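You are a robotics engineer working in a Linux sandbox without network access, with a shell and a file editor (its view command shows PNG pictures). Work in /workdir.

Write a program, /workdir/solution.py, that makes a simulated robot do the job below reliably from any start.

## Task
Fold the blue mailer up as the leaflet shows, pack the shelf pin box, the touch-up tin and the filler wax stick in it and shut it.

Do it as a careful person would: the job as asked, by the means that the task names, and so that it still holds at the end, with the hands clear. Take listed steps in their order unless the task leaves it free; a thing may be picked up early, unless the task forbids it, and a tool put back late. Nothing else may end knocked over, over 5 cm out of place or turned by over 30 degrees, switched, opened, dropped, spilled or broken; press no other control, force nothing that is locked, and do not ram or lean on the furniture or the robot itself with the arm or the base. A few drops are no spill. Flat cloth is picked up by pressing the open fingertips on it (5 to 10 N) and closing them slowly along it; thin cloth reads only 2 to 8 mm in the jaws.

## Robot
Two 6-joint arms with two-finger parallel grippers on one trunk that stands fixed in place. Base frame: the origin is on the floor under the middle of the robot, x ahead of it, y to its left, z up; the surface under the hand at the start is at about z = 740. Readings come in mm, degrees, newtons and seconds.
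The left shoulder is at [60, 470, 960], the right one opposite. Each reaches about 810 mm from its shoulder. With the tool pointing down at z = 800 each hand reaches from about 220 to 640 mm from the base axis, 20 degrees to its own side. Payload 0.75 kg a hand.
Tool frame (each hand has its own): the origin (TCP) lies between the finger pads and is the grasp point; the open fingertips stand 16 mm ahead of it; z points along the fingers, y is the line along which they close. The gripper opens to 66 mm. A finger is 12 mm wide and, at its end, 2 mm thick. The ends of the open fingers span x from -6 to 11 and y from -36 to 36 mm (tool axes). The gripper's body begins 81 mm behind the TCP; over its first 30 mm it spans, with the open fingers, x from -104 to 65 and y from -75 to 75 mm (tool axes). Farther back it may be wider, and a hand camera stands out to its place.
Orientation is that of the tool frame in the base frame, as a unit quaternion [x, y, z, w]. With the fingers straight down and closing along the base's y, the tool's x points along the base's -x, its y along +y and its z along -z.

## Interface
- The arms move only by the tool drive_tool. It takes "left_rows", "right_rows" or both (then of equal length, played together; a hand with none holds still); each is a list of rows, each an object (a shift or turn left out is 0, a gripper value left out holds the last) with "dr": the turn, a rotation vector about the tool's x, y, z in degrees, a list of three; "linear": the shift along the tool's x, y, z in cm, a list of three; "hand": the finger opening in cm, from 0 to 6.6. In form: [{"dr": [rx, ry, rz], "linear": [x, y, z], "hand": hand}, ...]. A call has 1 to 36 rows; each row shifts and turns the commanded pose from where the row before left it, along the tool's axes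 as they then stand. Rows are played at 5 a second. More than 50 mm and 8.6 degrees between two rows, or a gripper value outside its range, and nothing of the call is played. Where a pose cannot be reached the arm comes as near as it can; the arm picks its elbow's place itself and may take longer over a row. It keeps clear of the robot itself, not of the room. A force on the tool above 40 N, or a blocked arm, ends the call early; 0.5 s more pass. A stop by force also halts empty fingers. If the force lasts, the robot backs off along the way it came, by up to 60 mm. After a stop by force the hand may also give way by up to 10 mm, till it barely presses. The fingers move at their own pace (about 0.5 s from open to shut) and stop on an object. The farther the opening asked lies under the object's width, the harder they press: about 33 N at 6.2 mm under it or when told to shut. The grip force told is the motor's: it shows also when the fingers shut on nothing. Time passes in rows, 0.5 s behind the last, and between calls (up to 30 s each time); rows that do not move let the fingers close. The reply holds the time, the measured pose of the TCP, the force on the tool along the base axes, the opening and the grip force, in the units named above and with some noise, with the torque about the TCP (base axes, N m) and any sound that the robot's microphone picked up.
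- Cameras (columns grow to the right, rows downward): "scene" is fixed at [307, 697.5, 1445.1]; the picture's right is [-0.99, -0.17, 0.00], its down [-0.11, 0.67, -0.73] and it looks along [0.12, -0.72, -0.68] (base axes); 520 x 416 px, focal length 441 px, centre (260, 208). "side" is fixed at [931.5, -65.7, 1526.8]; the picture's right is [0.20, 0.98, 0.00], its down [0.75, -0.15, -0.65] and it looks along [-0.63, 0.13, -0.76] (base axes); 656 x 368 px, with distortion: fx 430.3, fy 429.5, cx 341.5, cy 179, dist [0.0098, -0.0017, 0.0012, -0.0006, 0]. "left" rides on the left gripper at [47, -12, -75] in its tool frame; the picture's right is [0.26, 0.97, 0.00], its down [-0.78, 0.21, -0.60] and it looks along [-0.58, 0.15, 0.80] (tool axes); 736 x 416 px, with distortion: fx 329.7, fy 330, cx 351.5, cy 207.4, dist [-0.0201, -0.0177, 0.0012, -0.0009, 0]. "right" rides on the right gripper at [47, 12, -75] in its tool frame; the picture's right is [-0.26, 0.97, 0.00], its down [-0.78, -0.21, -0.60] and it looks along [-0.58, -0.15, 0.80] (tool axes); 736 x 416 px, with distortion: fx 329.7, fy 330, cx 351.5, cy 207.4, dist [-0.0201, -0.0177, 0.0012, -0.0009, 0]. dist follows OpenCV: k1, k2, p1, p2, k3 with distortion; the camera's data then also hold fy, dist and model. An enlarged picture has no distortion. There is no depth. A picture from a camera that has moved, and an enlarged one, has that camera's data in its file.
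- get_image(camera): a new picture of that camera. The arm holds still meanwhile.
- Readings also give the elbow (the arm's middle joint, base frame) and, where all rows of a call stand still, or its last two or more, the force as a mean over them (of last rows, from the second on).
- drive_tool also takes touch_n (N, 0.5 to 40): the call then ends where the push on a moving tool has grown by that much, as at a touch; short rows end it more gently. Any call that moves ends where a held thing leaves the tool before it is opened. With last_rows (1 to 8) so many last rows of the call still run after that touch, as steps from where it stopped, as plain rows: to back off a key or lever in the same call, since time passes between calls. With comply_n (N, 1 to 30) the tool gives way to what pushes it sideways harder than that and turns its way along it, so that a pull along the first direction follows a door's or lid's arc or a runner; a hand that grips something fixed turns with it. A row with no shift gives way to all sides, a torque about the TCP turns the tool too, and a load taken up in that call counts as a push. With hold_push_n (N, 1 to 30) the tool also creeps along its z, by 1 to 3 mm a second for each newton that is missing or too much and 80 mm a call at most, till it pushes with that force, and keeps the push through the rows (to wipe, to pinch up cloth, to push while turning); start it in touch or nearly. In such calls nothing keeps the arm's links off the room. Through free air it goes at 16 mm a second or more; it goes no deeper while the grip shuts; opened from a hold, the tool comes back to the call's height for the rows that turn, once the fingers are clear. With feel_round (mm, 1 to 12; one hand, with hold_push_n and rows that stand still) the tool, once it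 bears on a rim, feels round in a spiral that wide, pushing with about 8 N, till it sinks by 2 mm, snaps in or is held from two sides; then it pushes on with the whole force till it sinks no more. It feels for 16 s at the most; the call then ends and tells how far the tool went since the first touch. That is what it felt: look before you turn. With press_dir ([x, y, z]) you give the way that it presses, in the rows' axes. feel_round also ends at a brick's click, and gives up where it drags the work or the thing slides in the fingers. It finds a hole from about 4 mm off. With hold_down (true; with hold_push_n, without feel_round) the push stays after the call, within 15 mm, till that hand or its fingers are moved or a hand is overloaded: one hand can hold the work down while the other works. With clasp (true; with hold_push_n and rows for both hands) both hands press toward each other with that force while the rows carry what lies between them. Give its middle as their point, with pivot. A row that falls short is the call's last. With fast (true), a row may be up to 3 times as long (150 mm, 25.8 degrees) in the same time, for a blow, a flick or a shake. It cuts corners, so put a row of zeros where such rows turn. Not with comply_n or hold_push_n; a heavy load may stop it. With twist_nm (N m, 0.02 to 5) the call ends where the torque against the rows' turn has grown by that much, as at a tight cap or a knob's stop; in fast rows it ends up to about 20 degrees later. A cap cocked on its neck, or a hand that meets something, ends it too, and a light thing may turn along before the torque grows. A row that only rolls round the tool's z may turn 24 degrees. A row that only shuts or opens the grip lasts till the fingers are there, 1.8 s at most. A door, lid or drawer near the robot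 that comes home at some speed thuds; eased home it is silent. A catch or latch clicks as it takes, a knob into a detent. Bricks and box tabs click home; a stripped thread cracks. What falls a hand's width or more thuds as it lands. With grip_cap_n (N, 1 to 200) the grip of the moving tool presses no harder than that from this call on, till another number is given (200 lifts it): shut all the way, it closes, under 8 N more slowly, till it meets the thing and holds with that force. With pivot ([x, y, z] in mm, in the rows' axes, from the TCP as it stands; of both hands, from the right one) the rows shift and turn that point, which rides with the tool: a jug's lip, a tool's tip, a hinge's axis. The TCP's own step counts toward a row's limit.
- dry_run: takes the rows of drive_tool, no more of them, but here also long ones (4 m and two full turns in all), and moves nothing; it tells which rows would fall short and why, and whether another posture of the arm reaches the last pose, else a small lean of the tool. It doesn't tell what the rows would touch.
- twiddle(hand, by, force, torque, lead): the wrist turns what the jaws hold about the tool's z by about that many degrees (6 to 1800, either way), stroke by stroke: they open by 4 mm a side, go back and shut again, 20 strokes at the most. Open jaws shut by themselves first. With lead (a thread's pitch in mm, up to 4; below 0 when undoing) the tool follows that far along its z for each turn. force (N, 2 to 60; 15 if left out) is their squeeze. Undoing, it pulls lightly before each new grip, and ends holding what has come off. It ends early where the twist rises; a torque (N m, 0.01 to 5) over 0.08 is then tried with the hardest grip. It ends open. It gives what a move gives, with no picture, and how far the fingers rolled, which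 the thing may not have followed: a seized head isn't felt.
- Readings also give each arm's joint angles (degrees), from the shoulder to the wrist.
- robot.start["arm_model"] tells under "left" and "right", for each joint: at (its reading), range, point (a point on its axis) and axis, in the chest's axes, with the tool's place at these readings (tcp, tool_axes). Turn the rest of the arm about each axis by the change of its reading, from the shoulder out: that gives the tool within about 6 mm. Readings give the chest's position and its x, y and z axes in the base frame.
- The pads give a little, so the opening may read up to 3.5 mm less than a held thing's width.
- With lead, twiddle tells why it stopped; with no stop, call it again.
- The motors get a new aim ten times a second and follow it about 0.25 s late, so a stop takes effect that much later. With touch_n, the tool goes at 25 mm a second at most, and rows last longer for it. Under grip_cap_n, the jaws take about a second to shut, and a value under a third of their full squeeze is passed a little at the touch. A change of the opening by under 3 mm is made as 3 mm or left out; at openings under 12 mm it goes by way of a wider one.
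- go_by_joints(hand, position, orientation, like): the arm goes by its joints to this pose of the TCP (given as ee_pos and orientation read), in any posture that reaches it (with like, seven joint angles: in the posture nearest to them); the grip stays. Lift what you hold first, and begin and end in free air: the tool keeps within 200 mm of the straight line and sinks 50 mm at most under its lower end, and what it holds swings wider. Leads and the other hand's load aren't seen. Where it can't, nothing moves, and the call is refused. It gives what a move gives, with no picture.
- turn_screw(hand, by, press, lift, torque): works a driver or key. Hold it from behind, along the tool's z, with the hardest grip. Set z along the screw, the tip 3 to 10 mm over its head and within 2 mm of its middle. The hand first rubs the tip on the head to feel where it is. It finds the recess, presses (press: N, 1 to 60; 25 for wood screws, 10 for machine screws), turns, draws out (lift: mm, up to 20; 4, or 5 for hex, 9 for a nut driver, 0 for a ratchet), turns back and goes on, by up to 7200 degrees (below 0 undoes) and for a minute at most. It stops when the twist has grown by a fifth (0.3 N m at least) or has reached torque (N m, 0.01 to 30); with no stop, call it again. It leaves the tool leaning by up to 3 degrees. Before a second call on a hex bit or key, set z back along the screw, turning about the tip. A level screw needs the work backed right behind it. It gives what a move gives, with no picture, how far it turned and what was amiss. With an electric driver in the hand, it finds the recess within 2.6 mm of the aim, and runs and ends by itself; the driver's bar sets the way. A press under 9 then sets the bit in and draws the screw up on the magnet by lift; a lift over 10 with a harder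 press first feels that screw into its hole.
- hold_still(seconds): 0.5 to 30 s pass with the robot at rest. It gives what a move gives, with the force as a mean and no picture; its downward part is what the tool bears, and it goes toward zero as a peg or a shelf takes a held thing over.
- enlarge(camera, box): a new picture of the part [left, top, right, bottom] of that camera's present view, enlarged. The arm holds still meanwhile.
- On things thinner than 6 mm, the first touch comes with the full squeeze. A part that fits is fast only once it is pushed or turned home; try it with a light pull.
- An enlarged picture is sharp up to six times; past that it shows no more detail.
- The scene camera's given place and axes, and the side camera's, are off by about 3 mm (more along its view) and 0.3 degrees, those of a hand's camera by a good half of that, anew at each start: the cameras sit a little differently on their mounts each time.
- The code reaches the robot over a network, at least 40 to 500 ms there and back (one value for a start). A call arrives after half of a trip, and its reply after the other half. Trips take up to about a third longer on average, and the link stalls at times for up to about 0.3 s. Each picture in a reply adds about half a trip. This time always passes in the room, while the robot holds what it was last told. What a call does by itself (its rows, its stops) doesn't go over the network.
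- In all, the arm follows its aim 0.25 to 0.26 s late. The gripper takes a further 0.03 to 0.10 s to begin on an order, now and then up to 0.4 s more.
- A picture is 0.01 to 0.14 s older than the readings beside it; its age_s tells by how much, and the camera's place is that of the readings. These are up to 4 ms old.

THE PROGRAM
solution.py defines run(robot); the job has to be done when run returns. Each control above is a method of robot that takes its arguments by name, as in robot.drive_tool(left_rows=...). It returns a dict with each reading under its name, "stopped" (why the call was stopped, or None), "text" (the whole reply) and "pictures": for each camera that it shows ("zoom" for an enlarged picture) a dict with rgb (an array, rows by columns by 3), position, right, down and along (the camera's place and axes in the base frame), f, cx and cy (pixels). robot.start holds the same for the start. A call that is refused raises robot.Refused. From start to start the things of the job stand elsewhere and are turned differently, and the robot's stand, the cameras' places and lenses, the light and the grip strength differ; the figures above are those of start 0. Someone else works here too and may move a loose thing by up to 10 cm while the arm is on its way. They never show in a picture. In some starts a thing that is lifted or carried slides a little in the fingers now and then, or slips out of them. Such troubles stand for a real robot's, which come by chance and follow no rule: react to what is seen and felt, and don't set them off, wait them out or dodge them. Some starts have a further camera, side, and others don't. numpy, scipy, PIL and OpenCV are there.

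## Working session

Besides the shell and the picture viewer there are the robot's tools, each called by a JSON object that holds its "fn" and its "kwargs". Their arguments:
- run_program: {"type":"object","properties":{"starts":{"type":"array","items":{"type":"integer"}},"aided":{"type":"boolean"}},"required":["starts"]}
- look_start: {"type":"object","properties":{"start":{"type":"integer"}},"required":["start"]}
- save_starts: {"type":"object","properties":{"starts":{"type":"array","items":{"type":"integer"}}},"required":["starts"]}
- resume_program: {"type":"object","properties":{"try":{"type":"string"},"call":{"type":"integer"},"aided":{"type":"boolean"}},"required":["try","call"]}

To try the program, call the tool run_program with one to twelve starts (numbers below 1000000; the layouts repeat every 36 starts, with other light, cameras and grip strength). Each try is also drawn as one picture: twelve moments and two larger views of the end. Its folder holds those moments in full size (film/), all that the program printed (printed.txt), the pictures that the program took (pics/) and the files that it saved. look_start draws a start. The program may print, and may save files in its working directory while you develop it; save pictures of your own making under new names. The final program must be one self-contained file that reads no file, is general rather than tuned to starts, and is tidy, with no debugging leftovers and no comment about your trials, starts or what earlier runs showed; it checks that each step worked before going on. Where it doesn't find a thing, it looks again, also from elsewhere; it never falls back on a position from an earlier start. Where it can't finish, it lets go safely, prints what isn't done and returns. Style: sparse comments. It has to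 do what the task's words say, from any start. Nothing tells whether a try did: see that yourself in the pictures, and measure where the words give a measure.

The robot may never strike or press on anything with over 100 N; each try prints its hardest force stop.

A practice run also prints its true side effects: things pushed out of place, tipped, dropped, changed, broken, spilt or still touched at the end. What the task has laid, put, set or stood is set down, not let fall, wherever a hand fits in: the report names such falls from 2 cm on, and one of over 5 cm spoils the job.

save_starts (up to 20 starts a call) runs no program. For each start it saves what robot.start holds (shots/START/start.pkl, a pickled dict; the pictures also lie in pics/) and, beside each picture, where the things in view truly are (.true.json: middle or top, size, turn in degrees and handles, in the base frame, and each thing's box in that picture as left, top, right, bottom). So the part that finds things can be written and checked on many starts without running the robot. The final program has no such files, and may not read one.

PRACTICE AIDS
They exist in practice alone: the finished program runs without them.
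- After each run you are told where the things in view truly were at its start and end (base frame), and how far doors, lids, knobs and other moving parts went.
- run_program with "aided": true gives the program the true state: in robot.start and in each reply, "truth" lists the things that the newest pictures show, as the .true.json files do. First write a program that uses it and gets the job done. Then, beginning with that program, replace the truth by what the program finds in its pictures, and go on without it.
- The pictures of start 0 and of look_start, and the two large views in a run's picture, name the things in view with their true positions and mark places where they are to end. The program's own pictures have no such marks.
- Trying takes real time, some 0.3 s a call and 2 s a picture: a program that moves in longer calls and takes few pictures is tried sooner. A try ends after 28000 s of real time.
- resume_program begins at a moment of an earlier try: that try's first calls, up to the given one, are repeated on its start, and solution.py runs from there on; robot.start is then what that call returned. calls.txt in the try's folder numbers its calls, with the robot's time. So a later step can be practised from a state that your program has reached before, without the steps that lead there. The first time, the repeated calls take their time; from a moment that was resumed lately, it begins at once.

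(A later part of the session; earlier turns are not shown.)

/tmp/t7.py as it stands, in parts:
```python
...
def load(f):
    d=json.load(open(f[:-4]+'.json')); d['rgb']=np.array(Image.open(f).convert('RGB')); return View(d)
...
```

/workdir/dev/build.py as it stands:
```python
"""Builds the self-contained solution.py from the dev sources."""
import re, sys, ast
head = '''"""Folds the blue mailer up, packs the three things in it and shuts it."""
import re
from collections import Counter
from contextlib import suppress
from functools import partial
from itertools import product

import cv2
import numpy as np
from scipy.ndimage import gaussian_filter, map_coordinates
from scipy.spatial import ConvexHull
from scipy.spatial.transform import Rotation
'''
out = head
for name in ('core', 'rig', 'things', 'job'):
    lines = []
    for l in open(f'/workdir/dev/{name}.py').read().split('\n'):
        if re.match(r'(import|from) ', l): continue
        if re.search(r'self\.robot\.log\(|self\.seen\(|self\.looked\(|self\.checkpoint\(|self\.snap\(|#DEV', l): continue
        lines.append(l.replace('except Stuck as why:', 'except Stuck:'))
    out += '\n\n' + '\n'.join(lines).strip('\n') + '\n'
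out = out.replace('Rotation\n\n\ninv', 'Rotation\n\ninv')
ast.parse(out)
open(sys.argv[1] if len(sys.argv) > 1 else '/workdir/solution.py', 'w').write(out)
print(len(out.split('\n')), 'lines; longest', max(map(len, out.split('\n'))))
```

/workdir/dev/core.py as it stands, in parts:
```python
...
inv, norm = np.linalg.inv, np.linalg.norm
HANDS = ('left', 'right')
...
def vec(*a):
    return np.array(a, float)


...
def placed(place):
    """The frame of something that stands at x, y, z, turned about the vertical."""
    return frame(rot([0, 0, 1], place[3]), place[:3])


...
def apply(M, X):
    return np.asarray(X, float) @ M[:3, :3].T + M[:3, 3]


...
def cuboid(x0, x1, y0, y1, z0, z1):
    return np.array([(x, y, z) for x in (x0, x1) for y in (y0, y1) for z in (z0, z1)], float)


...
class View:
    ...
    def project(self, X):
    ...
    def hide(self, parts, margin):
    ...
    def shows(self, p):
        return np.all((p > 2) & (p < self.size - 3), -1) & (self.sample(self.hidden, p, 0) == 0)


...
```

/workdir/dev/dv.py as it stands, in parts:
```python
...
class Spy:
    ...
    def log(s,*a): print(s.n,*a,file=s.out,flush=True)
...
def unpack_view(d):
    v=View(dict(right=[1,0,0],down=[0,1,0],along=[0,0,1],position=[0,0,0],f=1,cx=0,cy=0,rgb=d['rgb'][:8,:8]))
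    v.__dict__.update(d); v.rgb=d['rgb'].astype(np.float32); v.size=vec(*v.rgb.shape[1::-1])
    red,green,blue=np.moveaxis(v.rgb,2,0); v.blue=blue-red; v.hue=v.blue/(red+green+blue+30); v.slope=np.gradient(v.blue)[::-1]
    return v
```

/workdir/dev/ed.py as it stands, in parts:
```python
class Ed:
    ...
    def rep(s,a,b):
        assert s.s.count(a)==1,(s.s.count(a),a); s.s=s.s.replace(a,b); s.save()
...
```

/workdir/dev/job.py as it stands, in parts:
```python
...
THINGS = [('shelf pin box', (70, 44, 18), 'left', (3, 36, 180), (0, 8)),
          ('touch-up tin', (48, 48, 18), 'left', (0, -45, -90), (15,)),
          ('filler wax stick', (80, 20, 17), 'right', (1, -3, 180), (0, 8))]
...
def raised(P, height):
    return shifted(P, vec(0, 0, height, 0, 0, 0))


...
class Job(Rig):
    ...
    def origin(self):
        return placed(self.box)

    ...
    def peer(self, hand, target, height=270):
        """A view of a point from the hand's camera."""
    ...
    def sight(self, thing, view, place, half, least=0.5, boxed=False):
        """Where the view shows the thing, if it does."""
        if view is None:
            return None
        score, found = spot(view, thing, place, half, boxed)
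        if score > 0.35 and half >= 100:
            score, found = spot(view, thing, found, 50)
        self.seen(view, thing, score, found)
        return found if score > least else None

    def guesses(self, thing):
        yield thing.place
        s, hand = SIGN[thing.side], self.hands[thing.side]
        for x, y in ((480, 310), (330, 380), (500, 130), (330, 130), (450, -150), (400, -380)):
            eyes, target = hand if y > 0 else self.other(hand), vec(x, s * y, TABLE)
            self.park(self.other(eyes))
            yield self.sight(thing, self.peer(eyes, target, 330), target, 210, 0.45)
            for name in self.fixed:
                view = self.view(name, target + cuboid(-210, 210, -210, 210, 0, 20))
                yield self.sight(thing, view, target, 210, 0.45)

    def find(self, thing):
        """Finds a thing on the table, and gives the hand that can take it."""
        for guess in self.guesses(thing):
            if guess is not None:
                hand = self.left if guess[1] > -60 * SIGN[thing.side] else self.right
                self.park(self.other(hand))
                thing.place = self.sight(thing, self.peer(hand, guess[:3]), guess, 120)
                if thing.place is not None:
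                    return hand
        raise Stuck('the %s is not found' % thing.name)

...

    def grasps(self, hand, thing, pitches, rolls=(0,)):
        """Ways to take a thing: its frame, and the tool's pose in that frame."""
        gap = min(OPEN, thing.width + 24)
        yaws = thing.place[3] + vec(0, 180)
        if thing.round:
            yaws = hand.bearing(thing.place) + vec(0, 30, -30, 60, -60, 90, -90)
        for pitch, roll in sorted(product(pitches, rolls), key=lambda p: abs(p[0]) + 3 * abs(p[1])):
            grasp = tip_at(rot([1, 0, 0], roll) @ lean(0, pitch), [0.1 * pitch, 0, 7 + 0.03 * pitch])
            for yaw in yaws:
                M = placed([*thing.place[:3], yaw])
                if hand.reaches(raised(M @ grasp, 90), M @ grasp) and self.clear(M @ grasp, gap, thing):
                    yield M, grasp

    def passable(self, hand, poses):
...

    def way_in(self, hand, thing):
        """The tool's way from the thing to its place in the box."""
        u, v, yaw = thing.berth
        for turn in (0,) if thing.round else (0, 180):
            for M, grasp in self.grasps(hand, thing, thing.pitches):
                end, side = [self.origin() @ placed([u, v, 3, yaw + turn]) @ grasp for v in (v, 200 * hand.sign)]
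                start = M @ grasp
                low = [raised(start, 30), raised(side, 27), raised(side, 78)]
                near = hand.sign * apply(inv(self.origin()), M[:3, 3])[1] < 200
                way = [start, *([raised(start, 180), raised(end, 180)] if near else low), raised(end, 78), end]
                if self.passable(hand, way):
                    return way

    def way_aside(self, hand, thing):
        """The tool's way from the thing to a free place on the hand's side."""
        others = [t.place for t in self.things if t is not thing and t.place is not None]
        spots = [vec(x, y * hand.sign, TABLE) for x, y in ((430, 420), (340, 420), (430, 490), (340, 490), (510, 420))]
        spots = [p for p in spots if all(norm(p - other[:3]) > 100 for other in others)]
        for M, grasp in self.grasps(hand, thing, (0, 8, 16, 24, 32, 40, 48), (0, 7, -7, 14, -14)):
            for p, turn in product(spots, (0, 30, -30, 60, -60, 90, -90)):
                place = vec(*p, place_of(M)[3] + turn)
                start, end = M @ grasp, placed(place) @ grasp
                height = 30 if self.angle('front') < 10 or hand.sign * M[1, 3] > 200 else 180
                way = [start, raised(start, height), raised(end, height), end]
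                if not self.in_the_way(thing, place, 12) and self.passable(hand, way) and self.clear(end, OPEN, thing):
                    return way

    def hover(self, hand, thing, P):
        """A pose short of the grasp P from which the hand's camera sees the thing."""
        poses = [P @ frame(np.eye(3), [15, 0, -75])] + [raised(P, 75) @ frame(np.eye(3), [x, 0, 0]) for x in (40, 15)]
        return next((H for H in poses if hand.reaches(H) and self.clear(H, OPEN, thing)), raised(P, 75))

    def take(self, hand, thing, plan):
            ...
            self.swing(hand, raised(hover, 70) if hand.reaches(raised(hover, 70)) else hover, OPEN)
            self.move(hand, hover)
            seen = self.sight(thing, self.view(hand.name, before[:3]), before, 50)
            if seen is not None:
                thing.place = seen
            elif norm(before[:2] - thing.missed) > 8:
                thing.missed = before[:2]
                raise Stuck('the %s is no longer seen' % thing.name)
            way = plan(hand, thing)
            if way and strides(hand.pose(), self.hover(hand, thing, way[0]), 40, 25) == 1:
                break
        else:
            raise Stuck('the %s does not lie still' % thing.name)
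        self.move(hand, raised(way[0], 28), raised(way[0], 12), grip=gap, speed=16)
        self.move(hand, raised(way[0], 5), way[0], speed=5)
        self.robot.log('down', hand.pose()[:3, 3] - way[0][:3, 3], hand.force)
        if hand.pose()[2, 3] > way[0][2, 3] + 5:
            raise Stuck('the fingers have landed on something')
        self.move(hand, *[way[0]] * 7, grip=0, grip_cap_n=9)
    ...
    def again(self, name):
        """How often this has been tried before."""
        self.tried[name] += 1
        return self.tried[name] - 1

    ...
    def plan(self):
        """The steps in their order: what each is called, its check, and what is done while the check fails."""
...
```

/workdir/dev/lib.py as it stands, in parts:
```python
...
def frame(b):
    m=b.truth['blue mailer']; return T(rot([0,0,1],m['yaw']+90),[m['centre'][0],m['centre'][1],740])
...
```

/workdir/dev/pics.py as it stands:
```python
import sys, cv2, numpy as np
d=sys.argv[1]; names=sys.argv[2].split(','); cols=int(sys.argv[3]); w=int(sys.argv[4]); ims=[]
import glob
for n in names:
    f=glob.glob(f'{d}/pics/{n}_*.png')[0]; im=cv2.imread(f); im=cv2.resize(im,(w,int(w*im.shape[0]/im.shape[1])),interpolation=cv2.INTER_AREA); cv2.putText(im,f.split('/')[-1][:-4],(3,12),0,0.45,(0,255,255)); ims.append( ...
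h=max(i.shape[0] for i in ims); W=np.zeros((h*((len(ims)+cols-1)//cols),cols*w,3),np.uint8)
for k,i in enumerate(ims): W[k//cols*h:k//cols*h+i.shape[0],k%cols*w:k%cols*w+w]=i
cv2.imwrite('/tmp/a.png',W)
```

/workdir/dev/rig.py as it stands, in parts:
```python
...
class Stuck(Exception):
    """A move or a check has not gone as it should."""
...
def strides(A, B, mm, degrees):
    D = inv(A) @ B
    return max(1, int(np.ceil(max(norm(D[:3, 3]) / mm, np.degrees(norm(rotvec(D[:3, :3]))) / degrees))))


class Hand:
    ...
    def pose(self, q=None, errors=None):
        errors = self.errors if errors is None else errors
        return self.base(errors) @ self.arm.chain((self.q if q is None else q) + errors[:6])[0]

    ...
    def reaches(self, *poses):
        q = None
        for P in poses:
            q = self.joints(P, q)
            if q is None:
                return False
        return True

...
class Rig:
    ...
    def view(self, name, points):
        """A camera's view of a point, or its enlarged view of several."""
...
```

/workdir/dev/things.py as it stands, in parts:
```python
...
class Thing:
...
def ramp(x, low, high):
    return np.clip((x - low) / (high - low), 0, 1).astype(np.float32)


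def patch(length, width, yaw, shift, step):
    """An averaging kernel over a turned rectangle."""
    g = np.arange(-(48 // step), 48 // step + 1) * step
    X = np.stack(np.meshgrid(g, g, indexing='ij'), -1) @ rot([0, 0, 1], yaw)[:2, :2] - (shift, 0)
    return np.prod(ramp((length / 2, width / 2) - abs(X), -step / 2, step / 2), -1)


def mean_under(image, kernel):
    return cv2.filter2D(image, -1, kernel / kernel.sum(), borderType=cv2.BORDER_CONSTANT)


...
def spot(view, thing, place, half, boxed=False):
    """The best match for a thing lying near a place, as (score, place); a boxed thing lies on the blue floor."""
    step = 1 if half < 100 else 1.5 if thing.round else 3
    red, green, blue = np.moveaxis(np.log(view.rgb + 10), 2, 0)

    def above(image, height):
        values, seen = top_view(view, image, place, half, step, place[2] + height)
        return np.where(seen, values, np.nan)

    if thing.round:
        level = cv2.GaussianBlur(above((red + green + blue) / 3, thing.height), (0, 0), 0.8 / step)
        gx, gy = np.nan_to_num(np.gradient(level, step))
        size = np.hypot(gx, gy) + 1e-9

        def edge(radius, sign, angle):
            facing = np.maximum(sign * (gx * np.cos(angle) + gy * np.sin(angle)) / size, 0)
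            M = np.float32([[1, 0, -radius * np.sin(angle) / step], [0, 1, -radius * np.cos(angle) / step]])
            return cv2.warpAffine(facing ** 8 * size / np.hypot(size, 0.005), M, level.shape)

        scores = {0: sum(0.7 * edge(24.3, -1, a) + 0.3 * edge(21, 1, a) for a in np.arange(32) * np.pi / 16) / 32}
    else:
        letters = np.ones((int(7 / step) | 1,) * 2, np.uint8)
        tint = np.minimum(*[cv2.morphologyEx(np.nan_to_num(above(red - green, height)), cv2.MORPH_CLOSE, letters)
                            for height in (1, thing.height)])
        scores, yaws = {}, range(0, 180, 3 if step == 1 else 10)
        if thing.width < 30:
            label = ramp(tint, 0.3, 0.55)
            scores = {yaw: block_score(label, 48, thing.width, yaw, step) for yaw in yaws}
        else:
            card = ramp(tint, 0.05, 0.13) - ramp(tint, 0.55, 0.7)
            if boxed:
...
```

```bash
cd /workdir; ls runs/090_start81/pics | grep png | sed 's/.png//; s/_left/L/; s/_right/R/; s/_zoom/z/' | tr '\n' ' ' | cut -c1-2600; echo; python3 - <<'E'
import json,glob
for f in sorted(glob.glob('/workdir/runs/090_start81/pics/*_right.json')):
    d=json.load(open(f)); n=int(f.split('/')[-1][:3])
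    if n>70: print(n,[round(x) for x in d['position']],[round(x,2) for x in d['right']],[round(x,2) for x in d['along']])
E
```

```text
000L 000R 000_scene 000_side 004_scene 005R 006L 007_side 008z 009z 011L 014L 018L 022L 025L 029L 033L 037L 043R 046R 049R 051R 054R 058R 061R 065R 069z 070z 071z 072z 075L 077L 079L 081L 085R 087R 090z 091z 092z 093z 107z 108z 109z 110z 120z 121z 122z 123z 137z 138z 139z 140z 149z 150z 151z 152z 166z 167z 168z 169z 178z 179z 181z 182z 202z 203z 204z 205z 221z 222z 223z 224z 237z 238z 239z 264z 265z 266z 267z 287z 288z 289z 290z 292R 295R 298R 302R 306z 307z 308z 309z 311R 314R 317R 321R 325z 326z 327z 328z 330R 333R 336R 340R 344z 345z 346z 347z 349R 352R 355R 358R 363z 364z 365z 366z 368R 371R 374R 377R 383R 389R 403z 404z 405z 406z 424z 425z 426z 427z 446z 447z 448z 449z 468z 470z 471z 472z 484z 485z 486z 510z 511z 512z 513z 550z 551z 552z 553z 565z 566z 567z 597z 598z 599z 600z 616z 617z 618z 619z 632z 633z 634z 643z 644z 645z 646z 659z 660z 661z 670z 671z 672z 673z 675L 678L 683L 689z 690z 691z 692z 695L 697L 700L 705L 711z 712z 713z 714z 716L 719R 722R 727R 733z 734z 735z 736z 738R 742L 744L 747R 770z 771z 772z 773z 

85 [399, -287, 1073] [-0.04, 1.0, -0.06] [0.25, -0.05, -0.97]
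87 [430, -242, 1013] [-0.1, 0.99, 0.01] [0.46, 0.06, -0.89]
292 [430, -242, 1011] [-0.1, 0.99, 0.02] [0.46, 0.06, -0.89]
295 [548, -173, 914] [0.98, 0.22, -0.02] [0.11, -0.54, -0.84]
298 [585, -290, 909] [-0.97, -0.23, 0.01] [-0.15, 0.62, -0.77]
302 [546, -169, 915] [0.97, 0.22, -0.02] [0.1, -0.54, -0.84]
311 [431, -243, 1012] [-0.1, 1.0, 0.02] [0.46, 0.06, -0.89]
314 [549, -172, 916] [0.98, 0.22, -0.02] [0.11, -0.54, -0.84]
317 [586, -291, 910] [-0.97, -0.22, 0.02] [-0.16, 0.62, -0.77]
321 [546, -168, 915] [0.98, 0.22, -0.02] [0.11, -0.54, -0.84]
330 [431, -243, 1012] [-0.1, 1.0, 0.02] [0.46, 0.06, -0.89]
333 [586, -290, 909] [-0.97, -0.22, 0.02] [-0.16, 0.62, -0.77]
336 [547, -171, 915] [0.98, 0.22, -0.02] [0.11, -0.54, -0.84]
340 [585, -291, 910] [-0.98, -0.22, 0.01] [-0.15, 0.63, -0.77]
349 [428, -241, 1013] [-0.11, 0.99, 0.02] [0.46, 0.07, -0.89]
352 [549, -171, 916] [0.98, 0.22, -0.02] [0.11, -0.54, -0.84]
355 [585, -290, 911] [-0.97, -0.22, 0.01] [-0.15, 0.62, -0.77]
358 [543, -169, 917] [0.96, 0.27, -0.01] [0.13, -0.53, -0.84]
368 [431, -242, 1012] [-0.1, 1.0, 0.02] [0.46, 0.06, -0.89]
371 [551, -172, 915] [0.98, 0.22, -0.01] [0.11, -0.54, -0.84]
374 [586, -290, 910] [-0.97, -0.22, 0.01] [-0.15, 0.63, -0.77]
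377 [546, -169, 916] [0.98, 0.22, -0.02] [0.11, -0.54, -0.84]
383 [423, -375, 869] [0.98, 0.18, -0.0] [0.1, -0.55, -0.83]
389 [372, -384, 1012] [0.21, 0.98, -0.06] [0.23, -0.11, -0.97]
719 [367, -382, 1012] [0.2, 0.98, -0.07] [0.23, -0.11, -0.97]
722 [446, -478, 911] [-0.98, -0.2, -0.0] [-0.13, 0.63, -0.77]
727 [406, -12, 918] [-0.35, -0.94, -0.01] [-0.6, 0.23, -0.77]
738 [251, -79, 1016] [-0.61, 0.79, 0.01] [0.36, 0.3, -0.88]
747 [251, -79, 1016] [-0.61, 0.79, 0.01] [0.36, 0.3, -0.88]
```

```bash
cd /workdir/dev; cp things.py /tmp/things_old.py; python3 - <<'E'
from ed import Ed
e=Ed('things.py')
e.rep("""        scores = {0: sum(0.7 * edge(24.3, -1, a) + 0.3 * edge(21, 1, a) for a in np.arange(32) * np.pi / 16) / 32}
    else:
        letters = np.ones((int(7 / step) | 1,) * 2, np.uint8)
""","""        # The lid's edge, its bright rim and the shadow round it; then the print in its middle.
        rings = sum(0.7 * edge(23.8, -1, a) + 0.15 * (edge(21, 1, a) + edge(33, 1, a))
                    for a in np.arange(32) * np.pi / 16) / 32
        ink = ramp(cv2.morphologyEx(np.nan_to_num(level), cv2.MORPH_BLACKHAT, letters), 0.04, 0.12)
        scores = {0: rings * (0.7 + 0.45 * ramp(mean_under(ink, patch(14, 14, 0, 0, step)), 0, 0.25))}
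    else:
""")
e.rep("""    red, green, blue = np.moveaxis(np.log(view.rgb + 10), 2, 0)
""","""    red, green, blue = np.moveaxis(np.log(view.rgb + 10), 2, 0)
    letters = np.ones((int(7 / step) | 1,) * 2, np.uint8)
""")
e=Ed('job.py')
e.rep('''    def grasps(self, hand, thing, pitches, rolls=(0,)):
        """Ways to take a thing: its frame, and the tool's pose in that frame."""''','''    def grasps(self, hand, thing, near, pitches, rolls=(0,)):
        """Ways to take a thing, close to a pose if one is given: its frame, and the tool's pose in that frame."""''')
e.rep('''                M = placed([*thing.place[:3], yaw])
                if hand.reaches(''','''                M = placed([*thing.place[:3], yaw])
                if near is not None and strides(near, M @ grasp, 40, 25) > 1:
                    continue
                if hand.reaches(''')
e.rep("def way_in(self, hand, thing):","def way_in(self, hand, thing, near=None):")
e.rep("self.grasps(hand, thing, thing.pitches)","self.grasps(hand, thing, near, thing.pitches)")
e.rep("""                near = hand.sign * apply(inv(self.origin()), M[:3, 3])[1] < 200
                way = [start, *([raised(start, 180), raised(end, 180)] if near else low), raised(end, 78), end]""",
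"""                beside = hand.sign * apply(inv(self.origin()), M[:3, 3])[1] >= 200
                way = [start, *(low if beside else [raised(start, 180), raised(end, 180)]), raised(end, 78), end]""")
e.rep("def way_aside(self, hand, thing):","def way_aside(self, hand, thing, near=None):")
e.rep("self.grasps(hand, thing, (0, 8, 16,","self.grasps(hand, thing, near, (0, 8, 16,")
e.rep("""            way = plan(hand, thing)
            if way and strides(hand.pose(), self.hover(hand, thing, way[0]), 40, 25) == 1:
                break""","""            way = plan(hand, thing, way[0])
            if way:
                break""")
e.rep("""    def guesses(self, thing):""","""    def guesses(self, thing, least):""")
e.rep("self.peer(eyes, target, 330), target, 210, 0.45)","self.peer(eyes, target, 330), target, 210, least)")
e.rep("yield self.sight(thing, view, target, 210, 0.45)","yield self.sight(thing, view, target, 210, least)")
e.rep('''        """Finds a thing on the table, and gives the hand that can take it."""
        for guess in self.guesses(thing):''','''        """Finds a thing on the table and gives the hand that can take it; after a failure, less is asked."""
        least = 0.5 - 0.04 * min(self.tried[thing.name], 2)
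        for guess in self.guesses(thing, least - 0.05):''')
e.rep("self.peer(hand, guess[:3]), guess, 120)","self.peer(hand, guess[:3]), guess, 120, least)")
e.rep("""        raise Stuck('the %s is not found' % thing.name)""","""        self.again(thing.name)
        raise Stuck('the %s is not found' % thing.name)""")
e.rep("if score > 0.35 and half >= 100:","if score > least - 0.15 and half >= 100:")
E
cd ..; grep -n "grasps(" dev/*.py | grep -v "built_\|bak\|fallback"; cat > /tmp/t9.py <<'E'
import sys,glob,json; sys.path.insert(0,'/workdir/dev'); sys.path.insert(0,'/tmp')
from dv import *
import things, things_old
from job import THINGS
from multiprocessing import Pool
T=things.Thing(*THINGS[1])
def load(f):
    d=json.load(open(f[:-4]+'.json')); d['rgb']=np.array(Image.open(f).convert('RGB')); return View(d)
def one(job):
    if isinstance(job,str):
        d=pickle.load(open(job,'rb'))
        if 'tin' not in d['thing'] or not d['truth'] or d['truth']['centre'][2]>756: return None
        v=unpack_view(d['views'][0]); c=vec(*d['truth']['centre'][:2],740 if d['truth']['centre'][2]<751 else 743,0); name=job
    else: name,c=job; v=load(name); v.name='left'
    if v.name not in HANDS: return None
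    vis=v.shows(v.project(c[:3]+[0,0,18])[None])[0]
    a=[m.spot(v,T,c,50) for m in (things_old,things)]
    neg=max(things.spot(v,T,c+vec(*d,0,0),50)[0] for d in ((85,0),(-85,0),(0,85),(0,-85)))
    return name,vis,c[2],a[0][0],a[1][0],(a[0][1]-c)[:2],(a[1][1]-c)[:2],neg
jobs=sorted(glob.glob('runs/0[6-9]*/i*.pkl'))+[(f'runs/090_start78/pics/{n}_left.png',vec(341,483,740,0)) for n in (157,159,161,196,198,200)]
with Pool(2) as p: R=[r for r in p.map(one,jobs,8) if r]
np.set_printoptions(precision=2)
for z in (740,743):
    Q=[r for r in R if r[1] and r[2]==z]; P=lambda x:np.percentile(x,[0,2,10,50,90,100])
    print(z,len(Q),'old',P([r[3] for r in Q]),'new',P([r[4] for r in Q])); print('  err old',P([norm(r[5]) for r in Q]),'new',P([norm(r[6]) for r in Q]),'diff',P([norm(r[5]-r[6]) for r in Q]))
print([round(float(r[4]),2) for r in R[-6:]],'neg',np.percentile([r[7] for r in R],[50,90,98,100]))
E
time python3 /tmp/t9.py 2>&1 | tail
```

```text
dev/job.py:656:    def grasps(self, hand, thing, near, pitches, rolls=(0,)):
dev/job.py:678:            for M, grasp in self.grasps(hand, thing, near, thing.pitches):
dev/job.py:692:        for M, grasp in self.grasps(hand, thing, near, (0, 8, 16, 24, 32, 40, 48), (0, 7, -7, 14, -14)):
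740 101 old [0.33 0.44 0.53 0.79 0.89 0.95] new [0.24 0.66 0.73 0.94 1.   1.03]
  err old [0.   0.   1.   3.   5.83 7.07] new [0.   0.   1.   3.   5.83 7.62] diff [0.   0.   0.   0.   1.   1.41]
743 29 old [0.69 0.77 0.87 0.9  0.91 0.92] new [0.74 0.81 0.89 0.96 0.98 0.99]
  err old [0.   0.56 1.41 3.   4.47 6.4 ] new [0.   0.56 1.41 3.   4.47 5.83] diff [0.   0.   0.   0.   1.   2.24]
[0.68, 0.66, 0.69, 0.85, 0.68, 0.66] neg [0.18 0.39 0.41 0.42]
real	0m10.824s
user	0m18.318s
sys	0m1.967s
```

```bash
cd /workdir; cat > /tmp/t10.py <<'E'
import sys,glob,json; sys.path.insert(0,'/workdir/dev')
from dv import *
import things
from job import THINGS
from multiprocessing import Pool
TT={r[0]:things.Thing(*r) for r in THINGS}
def one(job):
    d=pickle.load(open(job,'rb'))
    if not d['truth'] or d['truth']['centre'][2]>750: return None
    T=TT[d['thing']]; v=unpack_view(d['views'][0]); c=vec(*d['truth']['centre'][:2],740,0)
    vis=v.shows(v.project(c[:3]+[0,0,18])[None])[0]
    pos=things.spot(v,T,c,50)[0]
    v.hide([c[:3]+cuboid(-45,45,-45,45,0,18)],1)
    s,p=things.spot(v,T,c,210); s2,p2=things.spot(v,T,p,50)
    return job,d['thing'],v.name in HANDS,vis,pos,s2,p2
jobs=sorted(glob.glob('runs/0[6-9]*/i*.pkl'))
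with Pool(2) as p: R=[r for r in p.map(one,jobs,8) if r]
np.set_printoptions(precision=2)
for t in TT:
    Q=[r for r in R if r[1]==t]; P=lambda x:np.percentile(x,[0,2,10,50,90,98,100])
    print(t,len(Q),'pos',P([r[4] for r in Q if r[2] and r[3]]),'neg',P([r[5] for r in Q]))
    print('   ',[(r[0][5:],round(float(r[5]),2),r[6].round()[:2].tolist()) for r in sorted(Q,key=lambda r:-r[5])[:3]])
E
time python3 /tmp/t10.py 2>&1 | tail
```

```text
shelf pin box 205 pos [0.35 0.62 0.85 0.91 0.95 0.96 0.96] neg [0.   0.   0.   0.   0.23 0.44 0.53]
    [('077_start54/i012.pkl', 0.53, [172.0, 333.0]), ('070_start43/i043.pkl', 0.48, [234.0, 701.0]), ('070_start43/i012.pkl', 0.48, [234.0, 701.0])]
touch-up tin 102 pos [0.24 0.68 0.77 0.95 1.   1.02 1.03] neg [0.13 0.14 0.16 0.23 0.36 0.38 0.4 ]
    [('070_start43/i006.pkl', 0.4, [313.0, 356.0]), ('074_start50/i004.pkl', 0.39, [378.0, 398.0]), ('067_start41/i004.pkl', 0.38, [366.0, 412.0])]
filler wax stick 143 pos [0.33 0.39 0.76 0.87 0.9  0.91 0.93] neg [0. 0. 0. 0. 0. 0. 0.]
    [('066_start38/i050.pkl', 0.0, [255.0, -559.0]), ('066_start38/i051.pkl', 0.0, [255.0, -559.0]), ('067_start40/i006.pkl', 0.0, [205.0, -425.0])]
real	2m42.895s
user	5m16.956s
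sys	0m3.908s
```

```bash
cd /workdir; python3 - <<'E'
import json,glob
for run in ('089_start129','089_start96','089_start120'):
  print(run)
  for f in sorted(glob.glob(f'/workdir/runs/{run}/pics/*_right.json')):
    d=json.load(open(f)); n=int(f.split('/')[-1][:3])
    if n>70: print(' ',n,[round(x) for x in d['position']],[round(x,2) for x in d['along']],end=';')
  print()
E
```

```text
089_start129
  85 [393, -287, 1067] [0.33, -0.09, -0.94];  88 [400, -222, 1008] [0.71, 0.19, -0.68];  90 [399, -223, 1008] [0.71, 0.19, -0.68];  93 [500, -75, 839] [0.85, -0.48, -0.19];  109 [398, -224, 1009] [0.71, 0.2, -0.68];  548 [450, -272, 1008] [0.73, 0.09, -0.68];  551 [556, -157, 840] [0.86, -0.48, -0.19];  560 [444, -270, 1007] [0.73, 0.09, -0.68];  563 [557, -157, 838] [0.85, -0.48, -0.19];  568 [342, -364, 818] [0.85, -0.46, -0.25];  580 [363, -390, 1006] [0.3, -0.15, -0.94];  583 [475, -454, 916] [-0.45, 0.31, -0.84];  588 [393, -9, 920] [-0.53, 0.14, -0.84];  599 [283, -25, 1010] [0.32, 0.13, -0.94];  607 [282, -24, 1009] [0.32, 0.12, -0.94];
089_start96
  81 [406, -292, 1076] [0.23, -0.09, -0.97];  83 [411, -223, 1015] [0.65, 0.16, -0.75];  107 [409, -226, 1013] [0.64, 0.17, -0.75];  111 [505, -103, 838] [0.87, -0.43, -0.24];  127 [407, -224, 1013] [0.65, 0.17, -0.74];  129 [409, -225, 1012] [0.65, 0.17, -0.74];  132 [500, -100, 817] [0.89, -0.44, -0.1];  138 [359, -387, 810] [0.91, -0.41, -0.07];  145 [374, -389, 1014] [0.2, -0.15, -0.97];  592 [372, -388, 1014] [0.2, -0.14, -0.97];  595 [485, -450, 912] [-0.56, 0.29, -0.78];  600 [408, -18, 918] [-0.59, 0.11, -0.8];  612 [257, -92, 1017] [0.36, 0.26, -0.9];  620 [257, -93, 1016] [0.36, 0.26, -0.9];
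089_start120
  78 [395, -282, 1067] [0.32, -0.07, -0.94];  80 [472, -172, 1008] [0.53, 0.1, -0.84];  105 [471, -172, 1007] [0.53, 0.1, -0.84];  108 [533, -107, 902] [0.58, -0.43, -0.69];  128 [474, -175, 1009] [0.52, 0.1, -0.85];  596 [477, -211, 1009] [0.33, -0.04, -0.94];  599 [594, -262, 917] [-0.39, 0.39, -0.83];  604 [397, -2, 922] [-0.55, 0.14, -0.83];  616 [246, -79, 1013] [0.41, 0.34, -0.85];  624 [245, -78, 1013] [0.41, 0.34, -0.85];
```

```bash
cd /workdir; python3 dev/pics.py runs/089_start129 090,093,109,548,551,563 3 520
```

```text
(no output)
```

View /tmp/a.png

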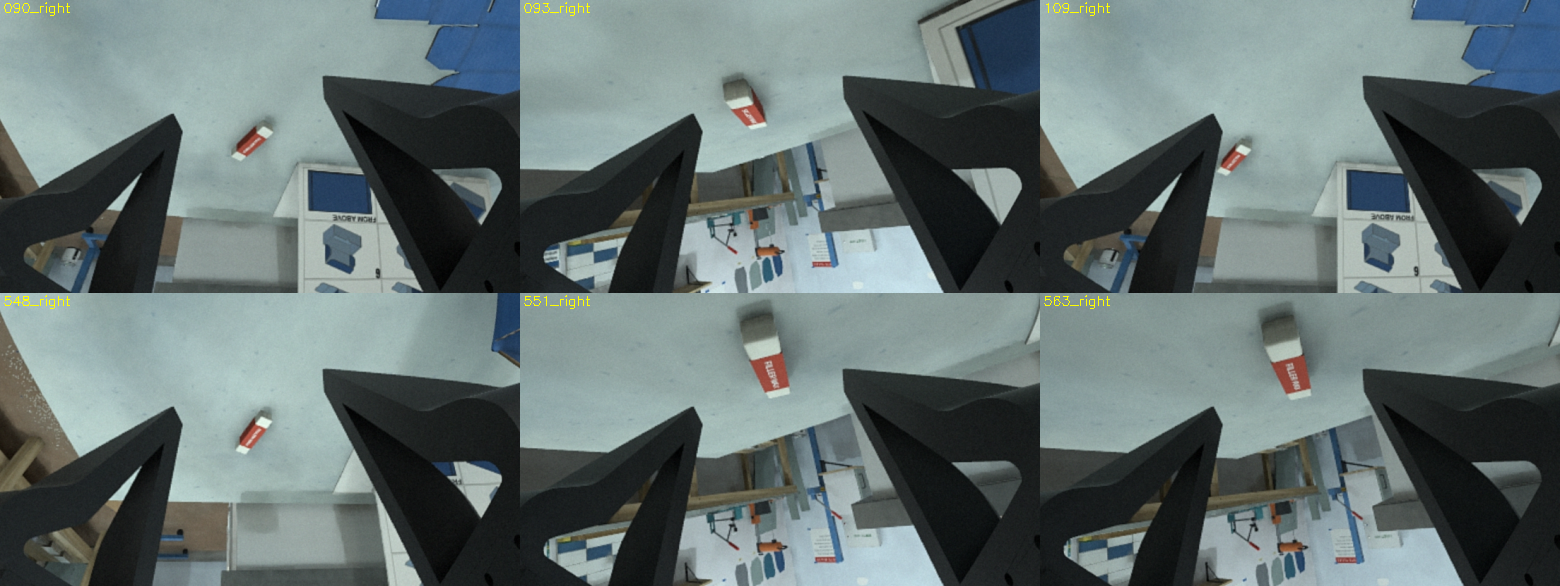

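```bash
cd /workdir; timeout 300 python3 dev/fake.py > /tmp/fake.out 2>&1; echo rc $?; grep -v CLOSE /tmp/fake.out | tail -4; timeout 250 python3 dev/plan.py 0 2>&1 | tail -6 | cut -c1-200; python3 dev/build.py; python3 dev/unused.py; cp solution.py dev/built_091.py
```

```text
rc 0
NoneType: None
left [  -4.  -18.   37.  -46.   12. -156.] [ 63.  64. 149. 133. 111. 140.] step 13.9
right [   7.   -9.   54.  -19.   19. -155.] [ 61.  60. 141. 132. 109. 140.] step 11.3
1941 lines; longest 120
undefined set()
undefined self attrs set()
```

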